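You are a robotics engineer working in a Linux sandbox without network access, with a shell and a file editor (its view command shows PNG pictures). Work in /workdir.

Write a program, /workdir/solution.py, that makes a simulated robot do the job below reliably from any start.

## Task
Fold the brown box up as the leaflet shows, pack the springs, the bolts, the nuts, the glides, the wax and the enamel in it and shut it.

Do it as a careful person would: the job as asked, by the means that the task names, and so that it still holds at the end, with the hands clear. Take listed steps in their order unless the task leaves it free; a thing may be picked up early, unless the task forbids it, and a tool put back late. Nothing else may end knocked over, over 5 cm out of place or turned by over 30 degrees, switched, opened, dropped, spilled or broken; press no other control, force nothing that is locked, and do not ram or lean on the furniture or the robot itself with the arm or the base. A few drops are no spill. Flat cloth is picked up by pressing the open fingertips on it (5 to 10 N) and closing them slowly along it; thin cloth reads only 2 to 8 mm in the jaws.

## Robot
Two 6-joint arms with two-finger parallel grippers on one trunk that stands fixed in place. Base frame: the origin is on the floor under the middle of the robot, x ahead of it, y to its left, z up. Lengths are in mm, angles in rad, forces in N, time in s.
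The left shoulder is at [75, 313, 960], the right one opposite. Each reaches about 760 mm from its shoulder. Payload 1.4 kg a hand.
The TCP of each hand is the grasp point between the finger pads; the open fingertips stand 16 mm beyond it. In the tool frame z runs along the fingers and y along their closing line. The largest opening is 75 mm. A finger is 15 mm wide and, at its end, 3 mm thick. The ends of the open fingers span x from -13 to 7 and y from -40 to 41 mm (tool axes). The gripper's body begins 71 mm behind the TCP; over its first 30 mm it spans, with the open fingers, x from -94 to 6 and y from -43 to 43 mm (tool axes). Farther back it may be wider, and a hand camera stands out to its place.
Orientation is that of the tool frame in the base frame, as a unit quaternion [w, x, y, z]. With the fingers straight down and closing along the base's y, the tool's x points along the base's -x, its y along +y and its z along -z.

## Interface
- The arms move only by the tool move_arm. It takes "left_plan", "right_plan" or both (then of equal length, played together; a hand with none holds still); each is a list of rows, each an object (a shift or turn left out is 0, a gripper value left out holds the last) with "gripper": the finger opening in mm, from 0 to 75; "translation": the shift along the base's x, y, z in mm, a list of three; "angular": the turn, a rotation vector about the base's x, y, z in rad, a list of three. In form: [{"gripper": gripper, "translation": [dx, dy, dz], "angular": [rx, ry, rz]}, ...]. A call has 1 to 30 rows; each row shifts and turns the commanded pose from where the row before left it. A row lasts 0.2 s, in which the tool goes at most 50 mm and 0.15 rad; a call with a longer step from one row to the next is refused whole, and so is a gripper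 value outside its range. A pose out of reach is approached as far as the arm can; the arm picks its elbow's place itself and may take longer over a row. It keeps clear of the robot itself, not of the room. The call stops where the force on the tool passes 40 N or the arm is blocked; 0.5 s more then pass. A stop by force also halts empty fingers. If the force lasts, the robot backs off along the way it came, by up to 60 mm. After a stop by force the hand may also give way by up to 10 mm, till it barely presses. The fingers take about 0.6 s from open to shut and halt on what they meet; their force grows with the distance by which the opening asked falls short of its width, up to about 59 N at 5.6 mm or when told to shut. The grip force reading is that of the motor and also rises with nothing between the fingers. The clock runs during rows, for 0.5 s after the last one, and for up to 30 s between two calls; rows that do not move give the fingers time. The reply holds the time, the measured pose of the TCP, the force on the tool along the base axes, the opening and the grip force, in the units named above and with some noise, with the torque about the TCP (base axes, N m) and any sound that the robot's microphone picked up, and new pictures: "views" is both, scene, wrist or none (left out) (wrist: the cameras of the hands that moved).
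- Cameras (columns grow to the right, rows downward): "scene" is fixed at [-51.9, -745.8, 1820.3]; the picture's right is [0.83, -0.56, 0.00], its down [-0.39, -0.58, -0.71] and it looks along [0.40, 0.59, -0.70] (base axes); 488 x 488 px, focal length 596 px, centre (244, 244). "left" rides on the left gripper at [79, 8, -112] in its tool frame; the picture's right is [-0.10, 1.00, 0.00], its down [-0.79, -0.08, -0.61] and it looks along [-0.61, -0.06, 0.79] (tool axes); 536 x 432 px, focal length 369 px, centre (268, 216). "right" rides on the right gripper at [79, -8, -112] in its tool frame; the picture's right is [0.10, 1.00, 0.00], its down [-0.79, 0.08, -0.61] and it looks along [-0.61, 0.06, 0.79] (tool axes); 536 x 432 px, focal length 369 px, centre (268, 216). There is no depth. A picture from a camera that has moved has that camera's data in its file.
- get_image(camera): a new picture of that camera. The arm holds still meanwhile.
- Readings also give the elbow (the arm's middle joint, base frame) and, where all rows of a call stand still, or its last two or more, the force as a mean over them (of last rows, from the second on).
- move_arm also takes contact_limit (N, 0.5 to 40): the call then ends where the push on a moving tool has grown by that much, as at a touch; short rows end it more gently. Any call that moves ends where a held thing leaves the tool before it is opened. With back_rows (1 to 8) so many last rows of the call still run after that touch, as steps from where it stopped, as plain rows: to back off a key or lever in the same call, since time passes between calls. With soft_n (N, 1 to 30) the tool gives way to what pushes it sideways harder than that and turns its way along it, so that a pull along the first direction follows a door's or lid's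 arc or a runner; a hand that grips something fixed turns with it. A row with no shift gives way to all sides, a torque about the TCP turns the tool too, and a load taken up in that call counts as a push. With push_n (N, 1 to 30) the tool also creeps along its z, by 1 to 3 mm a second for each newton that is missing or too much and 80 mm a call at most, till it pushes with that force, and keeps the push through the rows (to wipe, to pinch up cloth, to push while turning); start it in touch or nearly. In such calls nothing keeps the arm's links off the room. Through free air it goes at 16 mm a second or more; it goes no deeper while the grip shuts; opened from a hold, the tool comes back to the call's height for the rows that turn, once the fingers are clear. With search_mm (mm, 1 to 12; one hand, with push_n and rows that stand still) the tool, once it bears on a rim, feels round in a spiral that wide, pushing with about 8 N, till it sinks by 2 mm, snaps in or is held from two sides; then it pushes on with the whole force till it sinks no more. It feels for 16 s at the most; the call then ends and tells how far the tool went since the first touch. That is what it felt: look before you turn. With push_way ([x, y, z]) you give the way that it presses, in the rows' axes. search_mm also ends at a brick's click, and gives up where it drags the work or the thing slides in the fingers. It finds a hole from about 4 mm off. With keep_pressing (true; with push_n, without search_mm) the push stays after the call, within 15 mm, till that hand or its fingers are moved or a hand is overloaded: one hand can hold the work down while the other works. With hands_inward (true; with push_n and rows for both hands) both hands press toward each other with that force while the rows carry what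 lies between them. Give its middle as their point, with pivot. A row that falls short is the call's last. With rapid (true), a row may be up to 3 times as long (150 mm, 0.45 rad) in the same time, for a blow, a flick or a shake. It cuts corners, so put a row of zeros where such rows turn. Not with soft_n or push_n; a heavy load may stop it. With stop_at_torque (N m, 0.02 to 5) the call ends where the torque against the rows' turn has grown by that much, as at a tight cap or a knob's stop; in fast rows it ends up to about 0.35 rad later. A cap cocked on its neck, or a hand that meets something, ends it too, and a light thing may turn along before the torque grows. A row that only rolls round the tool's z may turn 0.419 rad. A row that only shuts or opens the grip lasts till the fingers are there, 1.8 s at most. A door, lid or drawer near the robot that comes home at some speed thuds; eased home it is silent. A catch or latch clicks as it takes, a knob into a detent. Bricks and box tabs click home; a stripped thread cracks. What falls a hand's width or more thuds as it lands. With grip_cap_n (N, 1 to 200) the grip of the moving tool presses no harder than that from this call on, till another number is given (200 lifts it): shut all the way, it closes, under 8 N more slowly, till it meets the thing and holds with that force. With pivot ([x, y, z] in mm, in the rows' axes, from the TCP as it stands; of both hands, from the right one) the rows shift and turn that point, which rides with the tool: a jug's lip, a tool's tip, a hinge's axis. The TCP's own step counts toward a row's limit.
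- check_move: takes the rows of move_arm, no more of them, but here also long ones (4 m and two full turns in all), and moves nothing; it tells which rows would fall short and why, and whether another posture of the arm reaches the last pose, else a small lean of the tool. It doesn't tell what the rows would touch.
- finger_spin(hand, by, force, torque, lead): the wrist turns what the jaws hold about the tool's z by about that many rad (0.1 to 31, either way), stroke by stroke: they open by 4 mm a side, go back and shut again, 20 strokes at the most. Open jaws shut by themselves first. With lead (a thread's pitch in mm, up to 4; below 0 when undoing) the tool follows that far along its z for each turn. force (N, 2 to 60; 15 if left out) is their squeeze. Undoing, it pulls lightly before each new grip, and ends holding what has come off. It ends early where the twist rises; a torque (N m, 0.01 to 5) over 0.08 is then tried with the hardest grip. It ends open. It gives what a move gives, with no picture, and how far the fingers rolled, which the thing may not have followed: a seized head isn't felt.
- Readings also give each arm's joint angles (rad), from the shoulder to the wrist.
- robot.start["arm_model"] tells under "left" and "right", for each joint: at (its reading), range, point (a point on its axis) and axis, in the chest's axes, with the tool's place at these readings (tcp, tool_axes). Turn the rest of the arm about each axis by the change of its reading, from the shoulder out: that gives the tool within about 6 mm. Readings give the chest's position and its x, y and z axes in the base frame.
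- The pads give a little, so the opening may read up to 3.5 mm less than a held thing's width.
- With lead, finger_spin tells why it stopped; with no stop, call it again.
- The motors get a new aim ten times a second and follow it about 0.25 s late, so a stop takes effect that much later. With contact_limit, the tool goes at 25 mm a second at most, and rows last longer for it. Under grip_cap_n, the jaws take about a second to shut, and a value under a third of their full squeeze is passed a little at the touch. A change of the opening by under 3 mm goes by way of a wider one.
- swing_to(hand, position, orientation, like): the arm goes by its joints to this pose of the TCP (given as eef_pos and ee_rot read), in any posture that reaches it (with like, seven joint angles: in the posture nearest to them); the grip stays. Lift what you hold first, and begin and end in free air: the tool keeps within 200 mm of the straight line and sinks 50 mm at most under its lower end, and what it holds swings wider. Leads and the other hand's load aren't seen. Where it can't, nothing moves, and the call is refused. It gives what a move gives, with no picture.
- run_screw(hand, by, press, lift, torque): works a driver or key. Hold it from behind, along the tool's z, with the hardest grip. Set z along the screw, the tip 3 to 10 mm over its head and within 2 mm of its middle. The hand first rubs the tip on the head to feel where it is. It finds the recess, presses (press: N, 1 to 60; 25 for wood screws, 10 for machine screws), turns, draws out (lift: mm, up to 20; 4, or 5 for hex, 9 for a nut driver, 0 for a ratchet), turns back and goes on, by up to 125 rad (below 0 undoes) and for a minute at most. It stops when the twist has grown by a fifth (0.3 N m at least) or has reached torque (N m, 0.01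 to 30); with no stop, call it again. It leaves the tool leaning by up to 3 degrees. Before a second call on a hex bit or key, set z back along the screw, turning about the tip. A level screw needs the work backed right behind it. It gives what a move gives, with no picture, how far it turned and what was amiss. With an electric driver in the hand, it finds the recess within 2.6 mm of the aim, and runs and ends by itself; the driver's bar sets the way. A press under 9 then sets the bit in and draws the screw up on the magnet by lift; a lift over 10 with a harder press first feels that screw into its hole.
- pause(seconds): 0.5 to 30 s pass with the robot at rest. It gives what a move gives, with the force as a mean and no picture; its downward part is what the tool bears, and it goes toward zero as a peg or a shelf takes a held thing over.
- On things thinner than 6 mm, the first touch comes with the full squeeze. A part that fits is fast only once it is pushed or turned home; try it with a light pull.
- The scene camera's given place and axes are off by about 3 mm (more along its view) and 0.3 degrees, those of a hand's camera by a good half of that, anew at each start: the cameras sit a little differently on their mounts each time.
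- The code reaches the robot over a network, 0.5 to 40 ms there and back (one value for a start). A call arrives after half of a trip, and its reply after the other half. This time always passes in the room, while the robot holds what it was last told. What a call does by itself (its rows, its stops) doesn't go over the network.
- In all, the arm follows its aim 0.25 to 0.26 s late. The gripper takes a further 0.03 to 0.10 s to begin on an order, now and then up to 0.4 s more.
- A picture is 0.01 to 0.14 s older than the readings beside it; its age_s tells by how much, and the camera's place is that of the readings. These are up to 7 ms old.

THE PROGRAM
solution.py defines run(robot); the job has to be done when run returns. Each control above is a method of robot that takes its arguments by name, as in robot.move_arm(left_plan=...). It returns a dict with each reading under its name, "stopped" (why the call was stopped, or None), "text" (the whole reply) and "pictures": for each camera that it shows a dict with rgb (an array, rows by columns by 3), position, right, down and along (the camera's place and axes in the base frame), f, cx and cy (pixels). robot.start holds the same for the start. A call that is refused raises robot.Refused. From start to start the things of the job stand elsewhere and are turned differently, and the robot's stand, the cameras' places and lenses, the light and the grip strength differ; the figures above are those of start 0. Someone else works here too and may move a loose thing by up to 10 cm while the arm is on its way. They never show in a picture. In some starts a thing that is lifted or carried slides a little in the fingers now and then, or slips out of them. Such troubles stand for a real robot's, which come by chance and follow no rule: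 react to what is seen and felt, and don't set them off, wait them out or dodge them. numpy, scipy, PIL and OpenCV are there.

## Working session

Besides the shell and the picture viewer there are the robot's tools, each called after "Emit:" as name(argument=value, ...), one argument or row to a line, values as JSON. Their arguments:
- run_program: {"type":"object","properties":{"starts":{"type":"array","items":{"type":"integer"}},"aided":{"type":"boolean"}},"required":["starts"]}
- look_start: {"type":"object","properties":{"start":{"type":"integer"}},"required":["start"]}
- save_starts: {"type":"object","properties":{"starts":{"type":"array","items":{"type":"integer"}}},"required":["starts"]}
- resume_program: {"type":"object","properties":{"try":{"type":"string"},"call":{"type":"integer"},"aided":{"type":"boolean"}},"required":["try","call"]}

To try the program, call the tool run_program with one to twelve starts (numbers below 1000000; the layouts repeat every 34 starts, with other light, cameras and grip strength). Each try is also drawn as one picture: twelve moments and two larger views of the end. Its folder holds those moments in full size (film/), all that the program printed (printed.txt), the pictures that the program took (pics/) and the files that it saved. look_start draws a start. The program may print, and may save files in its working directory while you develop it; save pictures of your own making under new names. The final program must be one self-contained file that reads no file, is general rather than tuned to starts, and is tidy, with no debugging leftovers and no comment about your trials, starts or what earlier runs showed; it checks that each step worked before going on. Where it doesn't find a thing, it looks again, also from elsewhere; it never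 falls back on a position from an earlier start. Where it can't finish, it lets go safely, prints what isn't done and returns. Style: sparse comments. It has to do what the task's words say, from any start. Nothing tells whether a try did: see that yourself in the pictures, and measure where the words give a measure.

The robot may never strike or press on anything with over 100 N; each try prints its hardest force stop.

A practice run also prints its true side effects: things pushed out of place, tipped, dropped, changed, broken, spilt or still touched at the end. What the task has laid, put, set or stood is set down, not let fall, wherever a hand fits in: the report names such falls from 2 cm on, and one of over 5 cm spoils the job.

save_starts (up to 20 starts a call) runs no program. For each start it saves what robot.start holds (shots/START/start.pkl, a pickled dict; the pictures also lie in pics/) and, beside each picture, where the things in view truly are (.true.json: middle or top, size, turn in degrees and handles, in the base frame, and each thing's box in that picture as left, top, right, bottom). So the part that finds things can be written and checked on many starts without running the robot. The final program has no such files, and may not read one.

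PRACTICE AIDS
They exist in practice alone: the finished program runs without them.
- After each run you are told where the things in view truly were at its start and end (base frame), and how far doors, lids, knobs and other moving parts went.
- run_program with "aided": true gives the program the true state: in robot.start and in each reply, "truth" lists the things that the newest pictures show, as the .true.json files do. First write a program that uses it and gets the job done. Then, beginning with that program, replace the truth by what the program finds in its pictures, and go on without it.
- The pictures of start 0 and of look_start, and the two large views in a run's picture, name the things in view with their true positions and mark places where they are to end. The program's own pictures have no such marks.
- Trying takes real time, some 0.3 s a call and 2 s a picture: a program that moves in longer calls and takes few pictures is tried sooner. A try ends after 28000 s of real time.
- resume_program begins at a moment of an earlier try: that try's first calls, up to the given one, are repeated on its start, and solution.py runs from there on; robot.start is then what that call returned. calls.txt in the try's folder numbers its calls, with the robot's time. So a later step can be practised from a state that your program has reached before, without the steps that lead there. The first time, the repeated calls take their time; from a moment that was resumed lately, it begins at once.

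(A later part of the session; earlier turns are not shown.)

```bash
cd /workdir/dev; sed -n 1,330p fold.py
```

```text
ACROSS, ON_LID = (150, 125, 100), (100, 125)
# flap: how far from its crease the blank is held, the angle it is bent to, and the least angle it should then keep
BENDS = {'far': (ACROSS, 152, 88), 'near': (ACROSS, 152, 88), 'far wing': (ON_LID, 156, 87), 'near wing': (ON_LID, 156, 87), 'flap': (ON_LID, 132, 70)}
EARS = ('far front ear', 'near back ear', 'near front ear', 'far back ear')
Y = vec(0, 1, 0)
RAIL = vec(-88.5, 0, -72)


def lowest_corner(R):
    return -6 * np.clip(R[2, 0] * 8, -1, 1)


def between(a, b, n):
    """n ways that lead the fingertips from a to b."""
    start, end = a.tcp() + a.R @ TIP, b.tcp() + b.R @ TIP
    return [Way(start + (end - start) * k, turn(log(b.R @ a.R.T) * k) @ a.R) for k in np.linspace(0, 1, n)]


def ranges(name):
    """Guesses at how work on a flap may have left it: creases with the angles that they can have."""
    if name in ('back', 'lid'):
        return [{'lid': (deg, deg), 'back': (deg // 2, 96)} for deg in (0, 18, 36, 54)] + [{'back': (89, 89), 'lid': (40, 98)}]
    if name == 'front':
        return [{'top': (top, top), 'inner': (inner, inner), 'front': (top // 2, 96)} for top, inner in ((0, 0), (20, 10), (50, 15), (50, 40), (70, 60), (85, 95))]
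    return [{name: (-50 * (name in EARS), 124), **{ear: (-46, 10) for ear in EARS if PARTS[ear][0] == name}}]


def places_on(name):
    """Where along a flap's edge a finger can work."""
    return (0, -25, 25) if name == 'front' else (0, -20, 20, -38, 38) if 'wing' in name else (0, -30, 30, -60, 60)


class Folder(Packer):
    """Folds the blank with one hand while the other holds it down."""

    def hold(self, s, w):
        self.park(OTHER[s])
        self.press(s, w)

    def press(self, s, w):
        """Touches down before it bears on, as the soft wrist would swing a free finger aside."""
        self.travel(s, w, grip_cap_n=10)
        self.rig.reach(s, w.slack().by(UP * 8), tol=2, step=25)
        self.rig.go({s: [w.slack().by(-UP * 2)] * 2 + [w.but(force=w.force * (0, 0, .5)), w]}, step=6, rot=.04, rest=2)

    def unhold(self, s, w):
        self.park(OTHER[s])
        self.rig.go({s: [w.slack(), w.slack().by(UP * 15)]}, step=8, rot=.05)

    def inspect(self, name):
        """Takes a fresh look at a flap with the nearer hand."""
        spot = vec(0, 130, 40) if name in ('back', 'lid') else vec(*crease(self.angle, name)[0][:2], 25)
        s = 'left' if (self.rig.F @ spot + self.rig.o)[1] > 0 else 'right'
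        guesses = [{other: limits for other, limits in guess.items() if other == name or other not in EARS or self.angle[other] < 30} for guess in ranges(name)]
        with suppress(Trouble):
            self.look_at(s, spot, 0, 15, (-35, 0, 150))
            seen = self.look(s, *guesses)
            if seen.share > .52:
                return seen
        self.seek_box(*guesses)
        self.look_at(s, spot, 30, 15, (-35, 0, 150))
        return self.look(s, *guesses)

    def confirm(self, s, name, held, seen):
        """Ends the work on a flap, and sees it from a better place if the last picture leaves doubt."""
        self.unhold(OTHER[s], held)
        if seen.support[name] < 2.2:
            self.inspect(name)

    def attempt(self, step, name, *args):
        """Carries out a step on a flap; if it breaks off, frees the hands and sees how the flap stands."""
        try:
            step(name, *args)
        except Trouble as why:
            print(f'{name}: {why}')
            self.withdraw()
            self.inspect(name)

    def lean_on(self, s, ways, held, **kw):
        """Moves the working hand while the holding hand takes up half of its sideways push."""
        hands = {s: ways, OTHER[s]: [held.but(force=held.force - w.force * (.5, .5, 0)) for w in ways]}
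        for _ in range(6):
            if self.rig.go(hands, **{'step': 6, 'rot': .05, **kw}):
                return
            if not self.rig.slipped:
                break
            hands = {side: path[-1:] for side, path in hands.items()}
        raise Trouble('a hand was stopped')

    def trace(self, s, way, marks, held, cap=8, bear=8):
        """Follows a path against the card, adding the sideways push that it takes and riding up over what bears too hard."""
        rig, extra, lift = self.rig, vec(0, 0, 0), 0
        for a, b in zip(marks, marks[1:]):
            ways = [way(k).by(UP * lift) for k in np.linspace(a, b, 3)[1:]]
            self.lean_on(s, [w.but(force=w.force + extra) for w in ways], held, step=4, rest=1)
            w = ways[-1]
            rig.show(f'{b:.2f} extra {extra} lift {lift:.1f}', s)  #D
            lag = (w.p - rig.here(s, w.at, True).p) * (1, 1, 0)
            if np.linalg.norm(lag) > 22 or lift > 16:
                raise Trouble('the card does not give')
            total = w.force + extra + .15 * lag
            extra = total * min(1, cap / np.hypot(*total[:2]).clip(.1)) ** vec(1, 1, 0) - w.force
            lift = max(0, lift + (-rig.push(s, w.at)[2] - bear) / 3)
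        return w

    def plan_flap(self, name, make, marks, tilts, depths, force, shapes, skip):
        """The working hand, its way for each fold angle and the holding hand's way.

        make(place, R, tilt) gives the ways on offer; tilts has the cost of each tilt."""
        H, u, _ = crease(self.angle, name)
        axis, placed = np.cross(u, UP), {deg: self.shape(**{name: deg}) for deg in marks}

        def options():
            for s, place, facing, lean, tilt in product(SIGN, places_on(name), (1, -1), (0, -12, 12, -24, 24), tilts):
                way = make(place, swivel(u, lean) @ aim(-UP, axis * facing), tilt)
                path = [(way(deg), placed[deg]) for deg in marks] + [(way(marks[0], 0).by(UP * 100), placed[marks[0]])]
                yield abs(lean) / 6 + tilts[tilt] + abs(place) / 40 + 4 * self.tried.count((name, len(marks), s, place)), s, path, (place, way)

        def spots(payload):
            for depth, across in product(depths, (0, -30, 30, -60, 60)):
                if abs(across - payload[0]) <= 45:
                    yield abs(across - payload[0]) / 8, tuple(np.round(H - u * depth + axis * across + UP * 1.5, 1))
        room, s, (place, way), held = self.planner().pair(options(), spots, [placed[marks[k]] for k in shapes], force, skip=skip)
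        print('  plan', name, s, f'room {room:.1f} place', place, 'z', way(0).R[:, 2] * 57, 'x', way(0).R[:, 0], 'hold', held.p, held.R[:, 2] * 57, held.R[:, 0])  #D
        self.tried.append((name, len(marks), s, place))
        return s, way, held

    def raise_edge(self, name, depths, top=32, force=8):
        """Lifts a flat flap by its cut edge. The finger leans ahead of the card, or the edge would slip off its tip."""
        rig, (H, u, _) = self.rig, crease(self.angle, name)
        axis = np.cross(u, UP)
        L, ahead, end = (109.5, 2, 'inner') if name == 'front' else (span(name), -5, name)

        def make(place, R0, tilt):
            def way(deg, f=force, down=0, bite=2.5):
                edge = H + axis * place + swivel(axis, deg) @ (L * u + 1.5 * UP)
                at = (lowest_corner(R0), -np.sign(R0[:, 1] @ u) * (2.5 + .21 * bite), 16 - bite)
                return Way(edge, swivel(axis, max(tilt, deg + ahead)) @ R0, 0, -u * f - UP * down, at)
            return way
        s, way, held = self.plan_flap(name, make, (0, top), {6: 0, 12: 2, 18: 7, 24: 14}, depths, 20, (0,), [name, 'top', 'inner'])
        self.hold(OTHER[s], held)
        self.travel(s, way(0).by(u * 7), grip_cap_n=10)
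        self.look(s)
        for push in (force, force + 1.5, force + 3):
            Q, t = self.shape()[end]
            bite = np.clip((Q @ (H + L * u + 1.5 * UP) + t)[2] - .5, 2.5, 9)
            start = np.degrees(np.arcsin((bite - 2.5) / L))
            rig.reach(s, way(start, 0, 0, bite).by(u * 7 + UP * 6), step=20)
            self.lean_on(s, [way(start, 0, down, bite).by(u * 6) for down in (0, 3)], held, step=3, rest=2)
            rig.show('down', s)  #D
            self.lean_on(s, [way(start, push + 1, 3, bite)], held, rest=3)
            rig.show('push', s)  #D
            stages = np.linspace(start, top, 4)
            for a, deg in zip(stages, stages[1:]):
                self.lean_on(s, [way(k, push, 0, bite) for k in ((a + deg) / 2, deg)], held, step=3, rot=.03, rest=2)
                rig.show(f'{deg:.0f}', s)  #D
                if (rig.here(s, rig.goal[s].at, True).p - way(deg).p) @ u < -12:
                    self.lean_on(s, [way(deg, 0).by(UP * 15), way(deg, 0).by(UP * 15 + u * 14)], held)
                    self.look(s)
                    break
            else:
                rig.wait(8)
                back = [way(deg * k, f * push, 0, bite) for k, f in ((.8, .6), (.6, .3), (.45, 0))]
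                self.lean_on(s, back + [back[-1].by(u * 12), back[-1].by(u * 14 + UP * 25)], held, step=5, rot=.04)
                self.angle[name] = 11 if name == 'front' else 15
                self.look(s, {name: (9, 21)})
                self.angle[name] = max(self.angle[name], 9)
                break
        self.unhold(OTHER[s], held)

    def fold_over(self, name, depths, final, least):
        """Pushes a raised flap up and over, far enough for it to spring back to upright."""
        (H, u, _), first = crease(self.angle, name), self.angle[name]
        axis, L = np.cross(u, UP), span(name)
        bite = min(15, L * np.sin(np.radians(first)) - 1.5)

        def make(place, R0, tilt):
            x, face, flat = lowest_corner(R0), -np.sign(R0[:, 1] @ u), 102 + tilt

            def way(deg, f=1):
                Q, R = swivel(axis, deg), swivel(axis, tilt) @ R0
                force = f * np.interp(deg, (45, 70, 100, 150), (5.5 + tilt / 6, 5, 4, 3.5)) * (Q @ UP if deg > 90 else -u)
                if deg > flat:
                    return Way(H + axis * place + Q @ ((L - np.interp(deg - flat, (5, 30), (bite, 15))) * u - 1.5 * UP), R, 0, force, (x, face * 3, 16))
                return Way(H + axis * place + Q @ (L * u - 1.5 * UP), R, 0, force, (x, face * (3 + .21 * bite), 16 - bite))
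            return way
        s, way, held = self.plan_flap(name, make, (first, 90, final), {0: 0, 8: 2.5, 16: 5.5, 24: 9}, depths, 18, (1, 2), [name])
        self.hold(OTHER[s], held)
        self.travel(s, way(first).by(u * 9), grip_cap_n=10)
        self.look(s)
        goal = final
        for _ in range(3):
            reached = self.bend(s, name, way, goal, held)
            seen = self.look(s, *ranges(name))
            if not 50 < self.angle[name] < least or seen.support[name] < 1.5:
                break
            goal = min(reached + min(final - self.angle[name] / .6, 14), final + 16)
        self.confirm(s, name, held, seen)

    def bend(self, s, name, way, final, held):
        """Drives a flap to an angle and dwells there, pushing harder while it lags. Gives the angle reached."""
        rig, (H, u, _) = self.rig, crease(self.angle, name)
        deg = now = reached = self.angle[name]
        outside = way(deg, 0).by(u * 9 + UP)
        rig.reach(s, [outside.by(UP * 40), outside], step=20, tol=1.5)
        self.lean_on(s, [way(deg, 0), way(deg)], held, rest=1)
        extra, dwell = 0, [8, 4, 2, 1]
        for _ in range(22):
            was, deg = deg, np.clip(now + 13, deg, min(final, deg + (14 if deg < 115 else 10)))
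            ways = [way(k) for k in ((was + deg) / 2, deg)]
            self.lean_on(s, [w.but(force=w.force + unit(w.force) * extra) for w in ways], held, step=4, rest=1 + (deg > 115))
            w = ways[-1]
            if deg == final and (w.p - rig.here(s, w.at, True).p) @ unit(w.force) < 2:
                rig.wait(dwell.pop())
            tip = rig.here(s, w.at, True).p
            lag = (w.p - tip) @ unit(w.force)
            now = deg - np.degrees(lag / np.hypot((tip - H) @ u, tip[2] - H[2])) if deg > 90 else deg
            reached = max(reached, now)
            rig.show(f'{deg:.0f} now {now:.0f} extra {extra:.1f}', s)  #D
            if not dwell or lag < -24:
                break
            extra = np.clip(extra + lag * np.interp(deg, (110, 150), (.2, .55)), -2.5 * (deg > 125), 8)
        peek(self, s, name)  #D
        clear = way(90, 0).by(u * 14)
        if lag < -24:
            self.lean_on(s, [rig.here(s).by(UP * 70), clear.by(UP * 55)], held, step=10)
        else:
            self.lean_on(s, [way(k, (k - 90) / 90) for k in np.linspace(deg - 8, 90, 5)] + [clear, clear.by(UP * 55)], held, step=10)
        self.angle[name] = max(.6 * reached, self.angle[name])
        return reached

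    def fold_ear(self, name, final):
        rig, (side, hinge, u, _) = self.rig, PARTS[name]
        m, n, start = np.sign(hinge[0]), u[1], -56
        shape_at = lru_cache(None)(lambda deg: self.shape(**{name: deg}))

        def options():
            for s, yaw, (tilt, toward) in product(SIGN, range(0, 360, 30), [(0, 0), *product((15, 30), (45, 90, 135, 180))]):
                R = swivel(np.cross(level(toward) * (-m, -n, 0), UP), tilt) @ aim(-UP, level(yaw))

                def way(deg, f=1, R=R):
                    # the ear's corner must not come into the gap between the fingers
                    lean = max(0, shape_at(deg)[name][0] @ u @ R[:, 2] / R[2, 2])
                    spot = m * np.interp(deg, (90, final), (130, 113)), hinge[1] + n * (49 - 22 * lean)
                    return touching(shape_at(deg), name, spot, R, f * max(deg, 0) / 100)
                path = [(way(deg), shape_at(deg)) for deg in (final, 115, 90, 10, start)]
                high = np.average([w.p[2] for w, _ in path], weights=(4, 0, 2, 3, 0)) - 20
                yield high / 3.5 + tilt / 20 + 3 * (m * R[0, 0] > .6) + 3 * self.tried.count((name, s, yaw)), s, path, (yaw, way)
        spots = [(0, (x, -n * y, 3)) for x in (0, -m * 40) for y in (0, 40)]
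        room, s, (yaw, way), held = self.planner().pair(options(), lambda _: spots, [shape_at(90), shape_at(final)], 18, skip=[name], clear_of_tip=0)
        self.tried.append((name, s, yaw))
        print('  plan', name, s, f'room {room:.1f} z', way(0).R[:, 2] * 57, 'x', way(0).R[:, 0], 'contact', vec(way(10).p[2], way(90).p[2], way(final).p[2]), 'hold', held.p, held.R[:, 2] * 57, held.R[:, 0])  #D
        self.hold(OTHER[s], held)
        self.travel(s, way(start), grip_cap_n=10)
        self.look(s)
        if self.angle[side] > 84:
            self.ease_side(s, side, n * 55, way(0).R, held)
        shape_at.cache_clear()
        rig.reach(s, [way(start).by(UP * 55), way(start)], step=20, tol=2)
        rig.show('pre', s)  #D
        self.lean_on(s, [way(deg) for deg in np.linspace(start, final, 16)[1:]], held, rest=2)
        rig.show('over', s)  #D
        rig.wait(12)
        peek(self, s, name)  #D
        self.lean_on(s, [way(deg, max(0, deg - 90) / 60) for deg in np.linspace(final - 10, 70, 8)] + [way(70, 0).by(UP * 70)], held, step=10)
        self.angle[name] = 87
        self.confirm(s, name, held, self.look(s, *ranges(name)))

    def ease_side(self, s, side, place, R, held):
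        """Leans a side wall out a little, so that its ears swing clear of the blank."""
        def way(deg, force=0):
            return touching(self.shape(**{side: deg}), side, (np.sign(PARTS[side][1][0]) * 143, place), R, force, face=-1)
        inside = way(115)
        self.lean_on(s, [inside.by(UP * 45), inside], held, step=20, rest=1)
        self.lean_on(s, [way(84, .6)], held, step=4, rest=20)
        self.rig.show('eased', s), peek(self, s, side)  #D
        self.lean_on(s, [inside, inside.by(UP * 45)], held, step=15)
        self.angle[side] = 84

    def seat_side(self, side):
        """Presses on the top edge of an ear till it stands on the floor, which brings its side wall upright."""
        rig, m = self.rig, np.sign(PARTS[side][1][0])

        def options():
            for s, (end, n), facing, tilt in product(SIGN, (('front', 1), ('back', -1)), (1, -1), (0, -15, 15)):
                name = f'{side} {end} ear'

                def way(deg, name=name, n=n, R=ry(np.radians(tilt)) @ aim(-UP, (0, facing, 0))):
                    Q, t = self.shape(**{side: deg})[name]
                    return Way(Q @ (m * 152.8, n * 122, 1.5) + t, R, 0)
                yield abs(tilt) / 5 + abs(self.angle[name] - 90) / 3, s, [(way(91), self.shape(**{side: 91}))], way
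        found = self.planner().best(options())
        if not found:
            raise Trouble('no room for the hand')
        *_, s, _, way = found[0]
        print('  plan seat', side, found[0][:4])  #D
        self.park(OTHER[s])
        self.travel(s, way(self.angle[side]), grip_cap_n=10)
        self.look(s)
        above, down = way(self.angle[side]), way(91)
        rig.reach(s, above.by(UP * 6), tol=1.5, step=20)
        rig.go({s: [above, down.but(force=(0, 0, -5))]}, step=3, rest=3)
        rig.wait(6)
        rig.show('seated', s)  #D
        peek(self, s, side)  #D
        rig.go({s: [down, down.by(UP * 15), down.by(UP * 50)]}, step=8)
        self.look(s, {side: (60, 100), **{ear: (40, 100) for ear in EARS if PARTS[ear][0] == side}})

    def roll_front(self, name):
        """Pushes the raised inner wall up and over the ears; the outer finger takes the front wall along, and the jaws shut on both."""
        rig = self.rig
        front, bend = self.angle['front'], self.angle['top'] + self.angle['inner']
        if front + bend < 40:
            front, bend = min(front, 10), np.clip(bend, 0, 2)
        Q, t = self.shape(front=front, top=bend, inner=0)['inner']
        bite = min(16, (Q @ (0, 206.3, 0) + t)[2] - 4) if bend < 60 else 16
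        # front wall, both top creases, tilt, opening, the fingertip's distance from the edge, push along y and z
        marks = np.array([(front, bend, 10, 0, bite, -2, 0), (front + 12, bend + 12, 18, 0, bite, -3, 0), (55, 16, 28, 0, bite, -2, 1),
                          (90, 14, 30, 0, bite, -2, 0), (90, 30, 30, 32, 16, -3, -1), (89, 50, 32, 60, 16, -3, -2), (88, 72, 32, 56, 16, -2, -3),
                          (88, 92, 28, 48, 16, -2, -4), (90, 114, 12, 44, 16, -1, -4), (90, 134, 0, 36, 16, -1, -3), (90, 148, -11, 32, 16, -1, -1)], float)
        # a wall that is already bent over is taken up again with open jaws
        first, run_up = (6, 45) if bend > 60 else (0, 9)
        if not first:
            marks[:, :2] = np.clip(marks[:, :2], marks[0, :2], (91, 148))

        def shape_at(k):
            a, b = [np.interp(k, range(len(marks)), marks[:, i]) for i in (0, 1)]
            top = min(max(b / 2, b - 12), 90)
```

```bash
cd /workdir/dev; sed -n 330,708p fold.py
```

```text
            top = min(max(b / 2, b - 12), 90)
            return self.shape(front=a, top=top, inner=b - top)

        def make(place, R0):
            face = -np.sign(R0[1, 1])

            def way(k):
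                _, _, tilt, grip, depth, fy, fz = [np.interp(k, range(len(marks)), c) for c in marks.T]
                R, (Q, t) = rx(-np.radians(tilt)) @ R0, shape_at(k)['inner']
                grip = 4 * round(grip / 4)
                if np.degrees(np.arctan2(Q[2, 1], Q[1, 1])) % 360 < 102 - tilt:
                    return Way(Q @ (place, 206.3, 0) + t, R, grip, (0, fy, fz), (lowest_corner(R0), face * (grip / 2 + 3 + .21 * depth), 16 - depth))
                return Way(Q @ (place, 206.3 - depth, -1.5) + t, R, grip, (0, fy, fz), (lowest_corner(R0), face * (grip / 2 + 1.5), 14.5))
            return way

        def options():
            for s, place, facing, lean in product(SIGN, (0, -25, 25), (1, -1), (0, -12, 12, -24, 24)):
                way = make(place, swivel(Y, lean) @ aim(-UP, (facing, 0, 0)))
                yield abs(lean) / 6 + abs(place) / 10, s, [(way(k), shape_at(k)) for k in (first, max(first, 3), 6, 10)], way
        spots = [(0, (x, y, 3)) for x in (0, -30, 30) for y in (-45, -20)]
        room, s, way, held = self.planner().pair(options(), lambda _: spots, [self.shape(front=90, top=90, inner=0)], 20, skip=['inner', 'top', 'front'])
        print('  plan roll', s, f'room {room:.1f} z', way(0).R[:, 2] * 57, 'x', way(0).R[:, 0], way(0).p, 'hold', held.p, held.R[:, 2] * 57, held.R[:, 0])  #D
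        self.hold(OTHER[s], held)
        self.travel(s, way(first).by(Y * run_up), height=130, grip_cap_n=30)
        self.look(s)
        rig.reach(s, way(first).slack().by(Y * run_up), step=20, tol=1.5)
        rig.sounds.clear()
        end = self.trace(s, way, np.r_[first:6:.5, 6:10.1:.25], held)
        peek(self, s, name)  #D
        self.lock_front(s, end.p[0], rx(np.radians(-11)) @ end.R, held)
        self.unhold(OTHER[s], held)

    def lock_front(self, s, x, upright, held):
        """Shuts the jaws on the front wall and the inner wall and presses them down till the tabs click."""
        rig = self.rig

        def astride(lean, width):
            return Way((x, 97.8, 55), rx(np.radians(lean)) @ upright, 0, at=(0, np.sign(upright[1, 1]) * width / 2, -16))
        for squeeze in (4, 10):
            self.lean_on(s, [astride(13, 28).but(grip=30)], held, rest=2)
            self.lean_on(s, [astride(13, 24)], held, rest=6, grip_cap_n=25)
            rig.show(f'shut {rig.last[s + "_grip_width"]}', s)  #D
            if rig.last[s + '_grip_width'] < 1:
                raise Trouble('the wall is not between the jaws')
            self.lean_on(s, [astride(1 + 12 * k, 9 + 15 * k) for k in np.linspace(1, 0, 9)[1:]], held, rest=2)
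            rig.show(f'rolled {rig.last[s + "_grip_width"]}', s)  #D
            self.lean_on(s, [astride(1, 9)], held, rest=8, grip_cap_n=squeeze)
            self.lean_on(s, [astride(1, 9).by(-UP * 8)], held, step=2, rest=2)
            rig.show('down', s)  #D
            peek(self, s, 'front')  #D
            if not self.locked() and rig.last[s + '_grip_width'] < 13:
                self.press_top(s, astride(1, 9).by(-UP * 6), held)
            if self.locked():
                break
        free = astride(0, 9).but(grip=30)
        self.lean_on(s, [free], held, rest=3)
        self.lean_on(s, [free.by(UP * 45), free.by(UP * 70).but(grip=0)], held, step=15)
        self.angle.update(front=90, top=85, inner=95)
        self.look(s, *([] if self.locked() else ranges('front')))
        if self.angle['front'] > 80 and self.angle['inner'] > 70:
            for place in (x,) if self.locked() else (x, -45, 25):
                top = Way((place, 92.9, 56.5), upright, 0)
                rig.reach(s, top.by(UP * 6))
                self.lean_on(s, [top, top.but(force=(0, 0, -15))], held, step=2, rest=5)
                rig.show('press', s)  #D
                self.lean_on(s, [top, top.by(UP * 12)], held)

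    def press_top(self, s, start, held):
        """Leans the hand over, its jaws astride the walls, till the gripper's body presses the wall top down."""
        rig, m = self.rig, -np.sign(start.R[0, 0])
        leans = [Way((m * 60, 93, 57), swivel(Y, m * deg) @ aim(-UP, (-m, 0, 0)), 0, at=RAIL) for deg in (28, 26, 24)]
        w = next((v for v in leans if rig.joints(s, v, 1)[2] > .1), leans[-1])
        over = [v.but(grip=12) for v in between(start, w.by(UP * 9), 6)]
        self.lean_on(s, over, held, step=8, rest=2)
        rig.show('over', s), peek(self, s, 'front')  #D
        for force in (20, 27):
            if not self.locked():
                self.lean_on(s, [w, w.but(force=(0, -2, -force))], held, step=3, rest=5, grip_cap_n=4)
                rig.show(f'pressed {rig.last[s + "_grip_width"]}', s), peek(self, s, 'front')  #D
        self.lean_on(s, [w] + over[::-1], held, step=8)

    def locked(self):
        return self.rig.sounds.count('click') >= 2

    def on_front_wall(self):
        """The left hand's press on the top of the front wall, leaning out of the lid's way."""
        def options():
            for place, facing, lean in product((0, -35, 35), (1, -1), (0, -12, 12, -24, 24)):
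                R0 = ry(np.radians(lean)) @ aim(-UP, (facing, 0, 0))
                w = Way((place, 95, 56.6), rx(np.radians(-25)) @ R0, 0, (0, -4, -20), (lowest_corner(R0), np.sign(R0[1, 1]) * 3, 16))
                tuck = Way((place, 80, 62), rx(np.radians(-10)) @ R0, 0)
                yield abs(lean) / 6 + abs(place) / 20, 'left', [(w, {}), (tuck, {})], (w, R0)
        found = self.planner().best(options())
        if not found:
            raise Trouble('no room for the left hand')
        *_, cloud, (w, R0) = found[0]
        return w, R0, cloud

    def best_beside(self, options, cloud, **kw):
        """The best of the options for one hand, given the points that the other arm takes up."""
        found = self.planner().best(options, beside=cloud, **kw)
        if not found:
            raise Trouble('no room for the right hand')
        print('  plan beside', found[0][:3])  #D
        return found[0][-1]

    def plan_lift(self, top):
        """Ways of lifting the lid by its near wing, each with its score and a press on one of the packed items."""
        def options():
            # jaws that leant outward would undo the wing's fold
            for facing, lean, tilt, y in product((1, -1), (4, 1, 9), (0, 10, 20), (-262, -285)):
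                def way(deg, grip=0, R0=swivel(Y, lean) @ aim(-UP, (0, facing, 0)), lean=lean, tilt=tilt, y=y):
                    Q, t = self.shape(back=deg, lid=0, **{'near wing': 91 + lean})['near wing']
                    return Way(Q @ (-128, y, 1.5) + t, rx(-np.radians(tilt * deg / top)) @ R0, grip, at=(0, 0, 8))
                yield abs(lean - 4) / 3 + (y < -270), 'right', [(way(deg), self.shape(back=deg, lid=0)) for deg in (0, top / 2, top)], way
        for item in self.packed.values():
            with suppress(Trouble):
                spot = (*item.c[:2], item.skin()[:, 2].max())
                room, _, way, held = self.planner(item.name).pair(options(), lambda _: [(0, spot)], [self.shape(back=top, lid=0)], 14, skip=['near wing'], clear_of_tip=20)
                yield room - max(spot[1], -20) / 6 - item.tilt() / 3 - (spot[2] > 30) * 4, top, way, held

    def lift_lid(self, name):
        """Lifts the lid far enough for it to stay off the board, while a finger on the contents keeps the box down."""
        rig, s, plans = self.rig, 'right', []
        for top in (70, 65, 60, 55):
            if not any(score > 7 for score, *_ in plans):
                plans += self.plan_lift(top)
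        if not plans:
            raise Trouble('no room for the hands')
        score, top, way, held = max(plans, key=lambda plan: plan[0])
        print('  plan lift', top, f'room {score:.1f} z', way(top).R[:, 2] * 57, 'hold', held.p, held.R[:, 2] * 57, held.R[:, 0])  #D
        self.park(s)
        self.travel('left', held, grip_cap_n=10)
        self.look('left')
        rig.reach('left', held.slack().by(UP * 18), tol=2, step=25)
        held = held.by(UP * self.lower('left', held.slack(), 18))
        rig.go({'left': held}, rest=2)
        rig.show('held', 'left')  #D
        self.travel(s, way(self.angle['back'], 30), grip_cap_n=8)
        self.look(s)
        w = way(self.angle['back'], 30)
        rig.reach(s, backed(w, 35), step=20, tol=2)
        rig.reach(s, w, step=10, tol=2)
        rig.go({s: w.but(grip=0)}, rest=7)
        rig.show(f'grip {rig.last[s + "_grip_width"]}', s)  #D
        if rig.last[s + '_grip_width'] > 1:
            self.lean_on(s, [way(deg) for deg in np.linspace(self.angle['back'], top, 13)[1:]], held, step=12, rot=.06, rest=2)
            rig.wait(8)
            rig.show(f'up {rig.last[s + "_grip_width"]}', s), rig.show('up', 'left')  #D
            self.lean_on(s, [way(deg) for deg in np.linspace(top, top * .6, 5)[1:]], held, step=15, rot=.08, rest=1)
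            w, self.angle['back'] = way(top * .6, 40), .62 * top - 8
        rig.go({s: w}, rest=3)
        rig.go({s: w.by(UP * 70)}, step=20)
        self.unhold('left', held)
        self.travel('left', self.on_front_wall()[0], rest=2)
        self.look('left', {'back': (0, 56)})

    def lid_angle(self):
        """How far the lid's end has come round; 180 is shut."""
        _, y, z = crease(self.angle, 'flap')[0]
        return (np.degrees(np.arctan2(z - 54.6, -96.6 - y)) + 90) % 360 - 90

    def shut_lid(self, name):
        """Pushes the lid up and over with one finger while the other comes to back the box."""
        rig, s = self.rig, 'right'
        held, R0, cloud = self.on_front_wall()
        low = np.clip(self.lid_angle() - 8, 11, 16)

        def options():
            for place, facing, lean in product((0, -20, 20), (1, -1), (0, -12, 12, -24, 24)):
                def way(deg, f=1, x=held.p[0] + place, R0=ry(np.radians(lean)) @ aim(-UP, (facing, 0, 0))):
                    reach, grip = np.interp(deg, (45, 110), (165, 60)), 8 * round(np.interp(deg, (50, 110), (0, 9)))
                    R = rx(np.radians(np.interp(deg, (15, 50, 158, 180), (48, 37, 37, 22)))) @ R0
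                    placed = self.shape(back=min(deg, 90), lid=max(deg - 90, 0))
                    return touching(placed, 'lid', (x, -149.7 - reach), R, f * 200 / (reach + 53 * (deg < 90)), grip=grip)
                yield abs(lean) / 6 + abs(place) / 10, s, [(way(deg), {}) for deg in (low, 60, 90, 120, 160, 180)], way
        way = self.best_beside(options(), cloud, clear_of_tip=0)
        self.back_box(held)
        first, tip = way(low, 0), rig.here('left', held.at, True).p
        self.travel(s, first.by(-Y * 45), height=80, grip_cap_n=60)
        rig.go({s: [first.by(-Y * 45), first]}, step=20, rest=2)
        for a, b in ((low, 50), (50, 110), (110, 135), (135, 147)):
            moved = rig.go({s: [way(deg) for deg in np.linspace(a, b, 10)[1:]]}, step=15, rest=2)
            rig.show(f'{b}', s), rig.show(f'{b}', 'left')  #D
            rig.o = rig.o + rig.F @ Y * max(0, rig.here('left', held.at, True).p[1] - tip[1] - 2)
            if not moved or rig.push(s, way(b).at) @ unit(way(b).force) > 16:
                raise Trouble('the lid does not come over')
        self.tuck(way, held, R0)

    def back_box(self, held):
        """Sets the left hand on the narrow top of the front wall, and sees that it has not slipped off."""
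        w = held
        for _ in range(3):
            self.hold('left', w)
            self.rig.show('backed', 'left')  #D
            _, across, sunk = self.rig.here('left', held.at, True).p - held.p
            if abs(across) < 8 and sunk > -6:
                return
            self.unhold('left', w)
            self.travel('left', w, rest=2)
            self.look('left')
            w = w.by(-Y * np.sign(across) * 3)
        raise Trouble('the finger slips off the front wall')

    def tuck(self, way, held, R0):
        """The left hand pushes the flap in behind the front wall as the right lowers the lid, then presses the lid home."""
        rig, ahead = self.rig, 0

        def finger(deg, f, out=0):
            hinge = crease({**self.angle, 'back': 90, 'lid': deg - 90}, 'flap')[0]
            return Way((held.p[0], hinge[1] + 1.5 + out, hinge[2] - 26), rx(np.radians(-10)) @ R0, 0, (0, -f, 0), (lowest_corner(R0), -np.sign(R0[1, 1]) * 3, 16))

        def both(deg, f, out=0, **kw):
            w = way(deg - ahead)
            if not rig.go({'left': finger(deg, f, out), 'right': w.but(force=w.force + (0, f, 0))}, **kw):
                raise Trouble('a hand was stopped')
            rig.show(f'{deg}', 'right'), rig.show(f'{deg}', 'left')  #D

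        def gauge(deg):
            self.angle.update(back=90, lid=deg - 90)
            if self.look('left', {'lid': (deg - 102, deg - 78), 'flap': (50, 116)}, loaded=True).share < .5:
                raise Trouble('the lid has not come over')
            return .7 * np.clip(self.lid_angle() - deg, -4, 4)
        rig.go({'left': [held.slack(), held.slack().by((0, 25, 8)), finger(159, 0, 45)]}, step=8, rest=1)
        both(159, 0, 45, step=3, rest=3)
        ahead += gauge(159)
        both(160, 1, 18, step=5, rest=1)
        both(160, 7, step=4, rest=4)
        both(165, 7, step=2, rest=3)
        ahead += max(gauge(165), -2)
        both(168.5, 7, step=2, rest=3)
        both(169.5, 0, 25, step=6, rest=2)
        peek(self, 'left', 'lid')  #D
        w = way(179 - ahead, 2)
        rig.go({'right': [way(175 - ahead, 2), w]}, step=2, rest=3)
        rig.show('shut', 'right')  #D
        peek(self, 'left', 'lid')  #D
        press = Way((held.p[0], 70, 55.5), R0, 0, (0, 0, -4))
        rig.go({'left': [finger(169.5, 0, 25).by(UP * 25), press.slack().by(UP * 25), press]}, step=5, rest=3)
        rig.show('press', 'left')  #D
        rig.wait(20)
        rig.go({'right': [w.slack(), w.slack().by((0, -15, 15)), w.slack().by((0, -60, 80))]}, step=8)
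        self.park('right')
        rig.go({'left': press.slack().by(UP * 20)}, step=8)
        self.angle.update(back=89, lid=91, flap=88)
        self.look_at('left', vec(0, 60, 55), 0, 15, (-35, 0, 150))
        rig.wait(5)
        self.look('left', {}, {'lid': (50, 98)})
        if self.contents_show():
            self.angle.update(back=55, lid=50, flap=75)
            self.look('left', *ranges('lid')[:-1])

    def contents_show(self):
        rig = self.rig
        views = Shot(rig, 'left').view(rig.cal['left']), self.scene_view()
        places = [place for view in views for name in HUES for place, *_ in outlines(view, name, self.board, BOARD_TOP + 20)]
        return any(abs((place - rig.o) @ rig.F).max() < 85 for place in places)

    def stand_up(self, *names):
        """Raises flaps, then bends them till they stay upright."""
        for again in range(4):
            for name in names:
                if self.angle[name] <= 8:
                    self.attempt(self.raise_edge, name, BENDS[name][0])
            for name in names:
                if 8 < self.angle[name] < BENDS[name][2] - 3 and (again > 1 or min(self.angle[other] for other in names) > 8):
                    self.attempt(self.fold_over, name, *BENDS[name])
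        for name in names:
            if self.angle[name] < BENDS[name][2] - 14:
                raise Trouble(f'the {name} does not stay up')

    def in_the_way(self, item, shift, yaw):
        """Whether the box, slid and turned, would push an item."""
        foot = item.skin() * (1, 1, 0) + UP * 1.5
        on_lid = within(PARTS['lid'][3], item.c[None])[0]
        return not on_lid and min(panel_gap((foot - shift * k) @ swivel(UP, yaw * k), self.shape()) for k in (.25, .5, .75, 1)) < 4

    def slide_box(self, shift, yaw):
        """Drags the box by a finger on its floor; to turn it, a second finger goes on the lid."""
        rig, planner, hands, taken = self.rig, self.planner(), {}, None

        def moved(w, k):
            return w.but(p=swivel(UP, yaw * k) @ w.p + shift * k, R=swivel(UP, yaw * k) @ w.R)
        floor = vec((-60, -85, 3), (-20, -60, 3), (0, -20, 3), (0, -125, 3))[:3 + bool(self.packed)]
        for sides, spots in ((['left'], floor), (['right'], grid((-50, 0, 50), (-290,), (3,)))) if yaw else ((SIGN, floor),):
            offers = [(min(room, planner.room(s, moved(w, 1), {}, beside=taken)[0]) - lean, s, w, cloud)
                      for s in sides for room, lean, w, cloud in planner.holds(s, spots, [self.shape()], 8)]
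            if not offers:
                raise Trouble('no room to slide the box')
            _, s, hands[s], taken = max(offers, key=lambda offer: offer[0])
        for s in SIGN:
            if yaw or s not in hands:
                self.park(s)
        for s, w in hands.items():
            self.press(s, w)
        start, pull = {s: rig.here(s, w.at, True) for s, w in hands.items()}, {s: vec(0, 0, 0) for s in hands}
        length = max(np.linalg.norm(moved(w, 1).p - w.p) for w in hands.values())
        for k in np.linspace(0, 1, int(length / 9) + 3)[1:]:
            rig.go({s: moved(w, k).but(force=w.force + pull[s]) for s, w in hands.items()}, step=3, rest=2)
            for s, w in hands.items():
                pull[s] += (moved(start[s], k).p - rig.here(s, w.at, True).p) * (.2, .2, 0)
                pull[s] *= min(1, 8 / max(np.linalg.norm(pull[s]), .1))
                rig.show(f'drag {pull[s]}', s)  #D
        ends = {s: moved(w, 1).but(p=(*rig.here(s, w.at, True).p[:2], 3)).slack() for s, w in hands.items()}
        rig.go({s: [w, w.by(UP * 15)] for s, w in ends.items()}, step=8, rot=.05)
        Q = swivel(UP, yaw)
        rig.o, rig.F = rig.o + rig.F @ ((ends[s].p - Q @ start[s].p) * (1, 1, 0)), rig.F @ Q

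    def draw_near(self, slack):
        """Slides the box to where the arms reach all of it, square to the board, if it is off by more than the slack. What is in its way is set aside first."""
        rig, ((x, y, z), square) = self.rig, self.board
        home = vec(np.clip(np.interp(y, (100, 170), (432, 404)), x - 64, max(x, 356)), y, z)
        for _ in range(2):
            shift, yaw = (home - rig.o) @ rig.F, np.degrees(log(rig.F.T @ square)[2])
            if np.linalg.norm(shift) < slack and abs(yaw) < 7:
                return
            yaw *= abs(yaw) > 4
            print('  plan slide', shift, round(yaw, 1))  #D
            for name, item in self.loose.items():
                if item and self.in_the_way(item.into(rig.o, rig.F), shift, yaw):
                    self.carry(name, LAY_BY['left' if item.c[1] > 0 else 'right'], lambda item, _: not self.in_the_way(item, shift, yaw))
            self.slide_box(shift, yaw)
            self.seek_box()
            for name, item in self.loose.items():
                if item and panel_gap(item.into(rig.o, rig.F).skin(), self.shape()) < 6:
                    self.locate(name)

    def fold_sides(self):
        """The side with the least room for the hands goes first."""
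        self.draw_near(34)
        self.stand_up(*(('near', 'far') if self.rig.o[0] < 425 else ('far', 'near')))

    def fold_ears(self):
        for more, upright in ((0, 87), (3, 85), (6, 84), (6, 84)):
            for name in EARS:
                if self.angle[name] < 77:
                    self.draw_near(38)
                    self.attempt(self.fold_ear, name, 142 + more)
            for side in ('far', 'near'):
                if self.angle[side] < upright and max(self.angle[f'{side} {end} ear'] for end in ('front', 'back')) > 60:
                    self.attempt(self.seat_side, side)
                elif self.angle[side] < 72:
                    self.stand_up(side)
        for name in EARS:
            if self.angle[name] < 60:
                raise Trouble(f'the {name} does not stay in')

    def fold_front(self):
        for again in range(4):
            for side in ('far', 'near'):
                if again and self.angle[side] < 86:
                    self.attempt(self.seat_side, side)
            if self.angle['front'] <= 7:
                self.attempt(self.raise_edge, 'front', (140, 115), 36, 6)
            if self.angle['front'] > 7:
                self.attempt(self.roll_front, 'front')
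            if self.locked():
                self.angle.update({'front': 90, 'top': 88, 'inner': 92, 'near': 89, 'far': 89, 'near front ear': 90, 'far front ear': 90})
                self.latched = {'front', 'top', 'inner', 'near', 'far', 'near front ear', 'far front ear'}
                return
        raise Trouble('the front wall does not lock')

    def fill(self):
        self.draw_near(20)
        self.pack_all()

    def fold_lid_flaps(self):
        self.draw_near(45)
        self.stand_up('far wing', 'near wing', 'flap')

    def close(self):
        for _ in range(5):
            if self.lid_angle() < 0:
                self.attempt(self.lift_lid, 'back')
            if self.lid_angle() >= 0:
                self.attempt(self.shut_lid, 'lid')
            if self.lid_angle() > 176:
                return
        raise Trouble('the lid does not stay shut')
```

```bash
cd /workdir/dev; cat d6.py d5.py mock.py harness.py s.sh; cat debug.py
```

```text
exec(open('mock.py').read());exec(open('truthitems.py').read())
import io,contextlib,traceback
from collections import defaultdict
class Seen: support=defaultdict(lambda:5);share=.8;points=500
def one(k):
    S,T,O,F=shot(k);r=Mock(S);job=Folder(r);job.board=job.rig.o,job.rig.F=O,F;job.rig.wall=O[1]+525
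    if k in (23,31):
        job.board={23:(vec(409,92,751),rz(0)),31:(vec(347.5,168,751),rz(np.radians(1)))}[k];job.rig.wall=job.board[0][1]+525
    job.loose={n:true_item(T[n],O,F) for n in ITEMS if n in T}
    shapes=[]
    def look(self,s,*guesses,loaded=False):
        loose=guesses[0] if guesses else {}
        for n in loose:
            if n in EARS and self.angle[n]==0 and len(loose)>1: self.angle[n]=-8
        if 'near' in loose and self.angle['near']>80 and self.angle['far front ear']<50: self.angle['near']=84
        elif 'near' in loose and self.angle['near']>80: self.angle['near']=88
        shapes.append((r.n,self.shape()))
        return Seen
    def carry(self,name,room,done):
        print('!! carry',name,room[0]); self.loose[name]=Item(name,np.mean(room,0)*(1,1,0)+(0,0,12),np.eye(3)).out_of(self.rig.o,self.rig.F)
    def fill():
        job.draw_near(20)
        for n,(x,y,deg) in SLOTS.items():
            it=Item(n,vec(x,y,0),swivel(UP,deg));job.packed[n]=Item(n,vec(x,y,3+it.half[2]),it.R)
        job.loose.clear()
    Folder.carry=carry
    Folder.look=look;Folder.look_at=lambda *a:None;Folder.seek_box=lambda s,*g:None;Folder.locate=lambda s,n:None;Folder.inspect=lambda s,n:print('!! inspect',n);Folder.contents_show=lambda s:False;Folder.locked=lambda s:getattr(s,'pressed',False)
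    if not hasattr(Folder,'pt0'): Folder.pt0=Folder.press_top
    def pt(self,*a):
        try: Folder.pt0(self,*a)
        except Trouble as e: print('!! press_top',e)
        self.pressed=True
    Folder.press_top=pt
    rep=r.reply
    def reply():
        o=rep()
        for s in SIGN:
            o[s+'_grip_width']=max(o[s+'_grip_width'],1.2)
            q=job.rig.aim[s];p,R=fk(s,q)
            if s in job.rig.goal: o.update({s+'_eef_pos':p.tolist(),s+'_ee_rot':np.roll(Rot.from_matrix(R).as_quat(),1).tolist(),s+'_joint angles':np.insert(q,2,0).tolist()})
        return o
    r.reply=reply
    t=time.time()
    with contextlib.redirect_stdout(io.StringIO()) as f:
        for s in SIGN: job.park(s)
        for label,step,*args in [('sides', job.fold_sides), ('ears', job.fold_ears), ('front', job.fold_front),('x',fill),('wings', job.fold_lid_flaps), ('lid', job.close),('w',job.withdraw)]:
            print('==',label,r.n)
            try: step(*args)
            except Trouble as e: print('!!',e)
            except Exception: print('!!',traceback.format_exc()[-400:].replace('\n',' | '))
    worst={}
    for n,s,p,R,g in r.trail:
        q=ik(s,p,R)[0];p,R=true_pose(s,q,np.zeros(18));hand=(hand_cloud(g)@R.T+p-job.board[0]);b=arm_balls(s,q,g)
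        for key,v in dict(wall=O[1]+525-leftmost(b),leaf=(200+.3*hand[:,2]-hand[:,0])[abs(hand[:,1])<260].min(initial=99),stand=(np.hypot(np.maximum(b[:,0]-162,0),np.maximum(b[:,2]-893,0))-b[:,3])[b[:,2]>815].min()).items():
            worst[key]=min(worst.get(key,(99,)),(round(v),n))
    L=f.getvalue().splitlines();open(f'/tmp/d6_{k}.txt','w').write(f.getvalue())
    rooms=[f"{l.split(' room ')[0][7:].replace('left','L').replace('right','R')} {l.split(' room ')[1].split()[0]}" for l in L if l.startswith('  plan') and ' room ' in l and float(l.split(' room ')[1].split()[0])<6]
    return f'{k} calls {r.n} t {r.t:.0f} cpu {time.time()-t:.0f} {worst} {rooms}\n'+''.join(l[:300]+'\n' for l in L if any(a in l for a in ('!!','REACH','MOCK',': ','plan slide','plan beside','plan press')) and 'peek' not in l)[:1200]
from multiprocessing import Pool
print(''.join(Pool(2).map(one,list(map(int,sys.argv[1:])),1)))
exec(open('mock.py').read());exec(open('truthitems.py').read())
import io,contextlib
def one(k):
    global find_item
    S,T,O,F=shot(k);r=Mock(S);job=Folder(r);job.board=job.rig.o,job.rig.F=O,F;job.rig.wall=O[1]+525
    W={n:true_item(T[n],O,F) if n in T else Item(n,vec(O[0],O[1]-450,761),np.eye(3)) for n in ITEMS};job.loose=dict(W);job.rig.cal={s:np.zeros(18) for s in SIGN}
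    rep=r.reply;H={}
    def reply():
        o=rep();o['pictures']=S['pictures'];job.rig.last=o
        for s in SIGN:
            w=job.rig.here(s);p,R=F@w.tcp()+job.rig.o,F@w.R
            if s in H:
                n,h=H[s];W[n]=h.out_of(p,R)
                if r.grip[s]>0: W[n]=W[n].toppled();del H[s]
            if r.grip[s]==0 and s not in H:
                for n,it in W.items():
                    h=it.into(p,R)
                    if np.linalg.norm(h.c-PAD)<16 and abs(h.c[1])<8: H[s]=n,h
            if s in H: o[s+'_grip_width']=np.ptp(H[s][1].skin()[:,1]) if abs(H[s][1].R[1]).max()>.999 or is_round(H[s][0]) else 2*H[s][1].half[abs(H[s][1].R[1]).argmax()]
        return o
    r.reply=reply
    find_item=lambda name,*a:W[name]
    Packer.look=lambda *a:None
    Shot.view=lambda *a,**k:None
    nudge=Packer.nudge
    def nd(name): nudge(job,name);W[name]=job.loose[name]
    job.nudge=nd
    t=time.time()
    with contextlib.redirect_stdout(io.StringIO()) as f:
        for s in SIGN: job.park(s)
        def slide(shift):
            print('!! slide',shift,{n:it.into(job.rig.o,F).c for n,it in W.items()})
            for n,it in W.items():
                if within(PARTS['lid'][3],it.into(job.rig.o,F).c[None])[0]: W[n]=Item(n,it.c+F@shift,it.R)
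            job.rig.o=job.rig.o+F@shift
        job.slide_box=slide;job.seek_box=lambda:None
        try:
            job.draw_near(34);job.angle=dict(FOLDED);job.fill()
        except Trouble as e: print('!!',e)
    worst={}
    for n,s,p,R,g in r.trail:
        q=ik(s,p,R)[0];p,R=true_pose(s,q,np.zeros(18));hand=(hand_cloud(max(g,30))@R.T+p-O);b=arm_balls(s,q,g)
        for key,v in dict(wall=O[1]+525-leftmost(b),leaf=(200+.3*hand[:,2]-hand[:,0])[abs(hand[:,1])<260].min(initial=99),stand=(np.hypot(np.maximum(b[:,0]-162,0),np.maximum(b[:,2]-893,0))-b[:,3])[b[:,2]>815].min()).items():
            worst[key]=min(worst.get(key,(99,)),(round(v),n))
    L=f.getvalue().splitlines();open(f'/tmp/d5_{k}.txt','w').write(f.getvalue())
    return f'{k} calls {r.n} t {r.t:.0f} cpu {time.time()-t:.0f} {worst}\n'+''.join(l[:370]+'\n' for l in L if any(a in l for a in ('!!','nudge','REACH','MOCK',': ')))[:1500]
from multiprocessing import Pool
print(''.join(Pool(2).map(one,list(map(int,sys.argv[1:])),1)))
import sys,time,pickle
exec(open('/workdir/solution.py').read())
np.set_printoptions(precision=1,suppress=True,linewidth=200)
class Mock:
    class Refused(Exception): pass
    def __init__(self,start):
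        self.start={k:v for k,v in start.items()};self.n=0;self.t=0;self.truth={}
        self.pose={s:(vec(*start[s+'_eef_pos']),quat(start[s+'_ee_rot'])) for s in SIGN};self.grip={s:start[s+'_grip_width'] for s in SIGN}
        self.trail=[]
    def reply(self):
        self.n+=1;o={'stopped':None,'time':self.t,'pictures':{},'text':''}
        for s in SIGN:
            p,R=self.pose[s];q,m=ik(s,p,R)
            if m<0: print('   MOCK out of reach',s,p,round(m,2))
            o.update({s+'_eef_pos':p.tolist(),s+'_ee_rot':np.roll(Rot.from_matrix(R).as_quat(),1).tolist(),s+'_joint angles':np.insert(q,2,0).tolist(),s+'_grip_width':self.grip[s],s+'_contact_force':[0,0,0],s+'_finger_force':0})
        return o
    def move_arm(self,left_plan=None,right_plan=None,**kw):
        for s,plan in (('left',left_plan),('right',right_plan)):
            for r in plan or []:
                p,R=self.pose[s];d=vec(*r.get('translation',(0,0,0)));a=vec(*r.get('angular',(0,0,0)))
                assert np.linalg.norm(d)<=50 and np.linalg.norm(a)<=.15 and len(plan)<=30 and 0<=r.get('gripper',0)<=75,(r,len(plan))
                self.pose[s]=p+d,turn(a)@R;self.grip[s]=r.get('gripper',self.grip[s])
                q,m=ik(s,*self.pose[s])
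                if m<0: print('   MOCK row out of reach',s,self.pose[s][0],round(m,2))
                self.trail.append((self.n,s,*self.pose[s],self.grip[s]))
        if left_plan and right_plan: assert len(left_plan)==len(right_plan)
        self.t+=.2*len(left_plan or right_plan)+.5
        return self.reply()
    def pause(self,seconds): self.t+=seconds;return self.reply()
    def swing_to(self,hand,position,orientation,like=None): self.pose[hand]=vec(*position),quat(orientation);return self.reply()
    def mark(self,*a,**k): pass


import pickle as _pk, time as _tm


class _Logged:
    def __init__(self, robot):
        self._r = robot
        self.start = robot.start
        self.Refused = robot.Refused
        self._f = open('log.pkl', 'wb')
        self.n, self.t0 = 0, _tm.time()
        self.truth = {}
        self._note('start', {}, robot.start)

    def _note(self, name, kw, out):
        o = dict(out)
        o['pictures'] = {c: {**{k: v for k, v in p.items() if k != 'rgb'}, 'png': cv2.imencode('.png', p['rgb'])[1]}
                         for c, p in out.get('pictures', {}).items()}
        self.last_truth = out.get('truth', []) or []
        for t in self.last_truth:
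            self.truth[t['name'].replace('brown box ', '')] = t
        _pk.dump((self.n, name, kw, o), self._f)
        self._f.flush()
        for k in out:
            if 'sound' in k or 'heard' in k: print('   HEARD', self.n, k, out[k])

    def mark(self, label, **data):
        _pk.dump((self.n, 'mark', dict(label=label, **data), {}), self._f)
        self._f.flush()

    def __getattr__(self, name):
        fn = getattr(self._r, name)

        def call(**kw):
            if _tm.time() > self.t0 + 80 * 60:
                raise TimeoutError('budget')
            out = fn(**kw)
            self.n += 1
            self._note(name, kw, out)
            return out
        return call


_run = run


def run(robot):
    import sys, traceback
    np.set_printoptions(precision=1, suppress=True, linewidth=200)
    out, sys.stdout = sys.stdout, open('out.txt', 'w', buffering=1)
    try:
        _run(_Logged(robot))
    except Exception:
        traceback.print_exc(file=sys.stdout)
        print(traceback.format_exc()[-300:], file=out)
    sys.stdout = out
    print(' '.join(l.strip()[:70] for l in open('out.txt') if l.startswith('!!') or l.startswith('Not done'))[-300:])
#!/bin/bash
# s.sh RUN stage [starts]: the looks, peeks and plans of one stage
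r=$1; st=$2; shift 2
for d in $( [ $# -gt 0 ] && for k in "$@"; do echo /workdir/runs/${r}_start$k; done || ls -d /workdir/runs/${r}_start* ); do echo "#### $d" | sed 's/.*start/#### /'
awk -v s="$st" '/^== /{on=($2==s)} on' $d/out.txt | grep -vE ' at \[|fit ' | sed -E "s/'//g; s/ OFF \{\}//; s/ NEW \{\}//; s/ tilt 0 / /; s/\{\} ?//; s/ +/ /g; s/\[ /[/g; s/ front ear/F/g; s/ back ear/B/g; s/ z \[.*//; s/moved \[[^]]*\] //; s/\. / /g" | cut -c1-${W:-170}; done


TN = {'near': 'right side', 'far': 'left side', 'front': 'front wall', 'top': 'wall top', 'inner': 'inner wall', 'back': 'back wall', 'lid': 'lid', 'flap': 'lid flap',
      'near wing': 'right lid wing', 'far wing': 'left lid wing', **{f'{a} {e} ear': f'{b} {e} ear' for a, b in (('near', 'right'), ('far', 'left')) for e in ('front', 'back')}}
PEEK = ('end', 'near', 'far', 'near wing', 'far wing', 'front')
DEV = {'o': None, 'was': {}}


def true_box(job):
    b = job.rig.robot.truth.get('brown box')
    return b and (vec(*b['centre'][:2], 751), rz(np.radians(b['yaw'] + 180)))


def report(job, seen, loose):
    r = job.rig.robot
    if not r.truth:
        print(r.n, f'look {seen.points:.0f} {seen.share:.2f}', job.rig.o[:2], {k: f'{seen.angle[k]:.0f} s{seen.support[k]:.0f}' for k in loose})
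        return
    O, F = true_box(job)
    T = {k: r.truth[n]['now'] for k, n in TN.items() if n in r.truth}
    moved, err = O - DEV['O'], (job.rig.o - job.board[0]) - (O - DEV['O'])
    print(r.n, f'look {seen.points:.0f} {seen.share:.2f} moved', moved[:2], 'err', err[:2], f'{np.degrees(log(job.rig.F @ job.board[1].T @ DEV["F"] @ F.T)[2]):.1f} tilt {r.truth["brown box"]["tilt"]}',
          {k: f'{seen.angle[k]:.0f}/{T.get(k)} s{seen.support[k]:.0f}' for k in loose},
          'OFF', {k: f'{seen.angle[k]:.0f}/{v}' for k, v in T.items() if k not in loose and abs(seen.angle[k] - v) > 4},
          'NEW', {k: v for k, v in T.items() if k not in loose and abs(v - DEV['was'].get(k, 0)) > 3})
    DEV['was'].update({k: v for k, v in T.items() if k in loose or abs(v - DEV['was'].get(k, 0)) > 3})


def report_item(job, name, item, label=''):
    r = job.rig.robot
    t = r.truth.get(name)
    if item is None or not t or 'O' not in DEV:
        print(r.n, label, name, item and item.c, t and t['centre'])
        return
    own = item.into(*job.board)
    c = DEV['F'].T @ (vec(*t['centre']) - DEV['O'])
    yaw = (np.degrees(np.arctan2(own.R[1, 0], own.R[0, 0]) + log(DEV['F'])[2]) - t['yaw'] + 90) % 180 - 90
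    print(r.n, label, name, 'true', c, 'err', own.c - c, f'yaw {yaw * (not is_round(name)):.0f} tilt {item.tilt():.0f}/{t["tilt"]}')


def begin(job):
    if job.rig.robot.truth:
        DEV['O'], DEV['F'] = true_box(job)


def peek(job, s, name):
    r = job.rig.robot
    if r.truth and name in PEEK:
        job.rig.snap([s], 'scene')
        T = {k: r.truth[n]['now'] for k, n in TN.items() if n in r.truth}
        print(r.n, 'peek', name, {k: v for k, v in T.items() if k == name or (name == 'front' and ('front' in k or k in ('near', 'far', 'top', 'inner'))) or abs(v - DEV['was'].get(k, 0)) > 2 or name == 'end'})


def _show(self, label, s):
    g = self.goal[s]
    h = self.here(s, g.at, True)
    print(f'{self.robot.n} {label} {s[0]} at', h.p, 'err', h.p - g.p, np.degrees(log(h.R @ g.R.T)), 'push', self.push(s, g.at))


Rig.show = _show


def stage(job, left):
    import time
    print('==', ['end', 'lid', 'wings', 'fill', 'front', 'ears', 'sides', 'survey'][left], job.rig.robot.n, round(job.rig.last['time']), 'cpu', round(time.process_time()), time.strftime('%H:%M:%S'))


def crashed(why):
    import traceback
    print('!!', why if isinstance(why, Trouble) else traceback.format_exc())
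```

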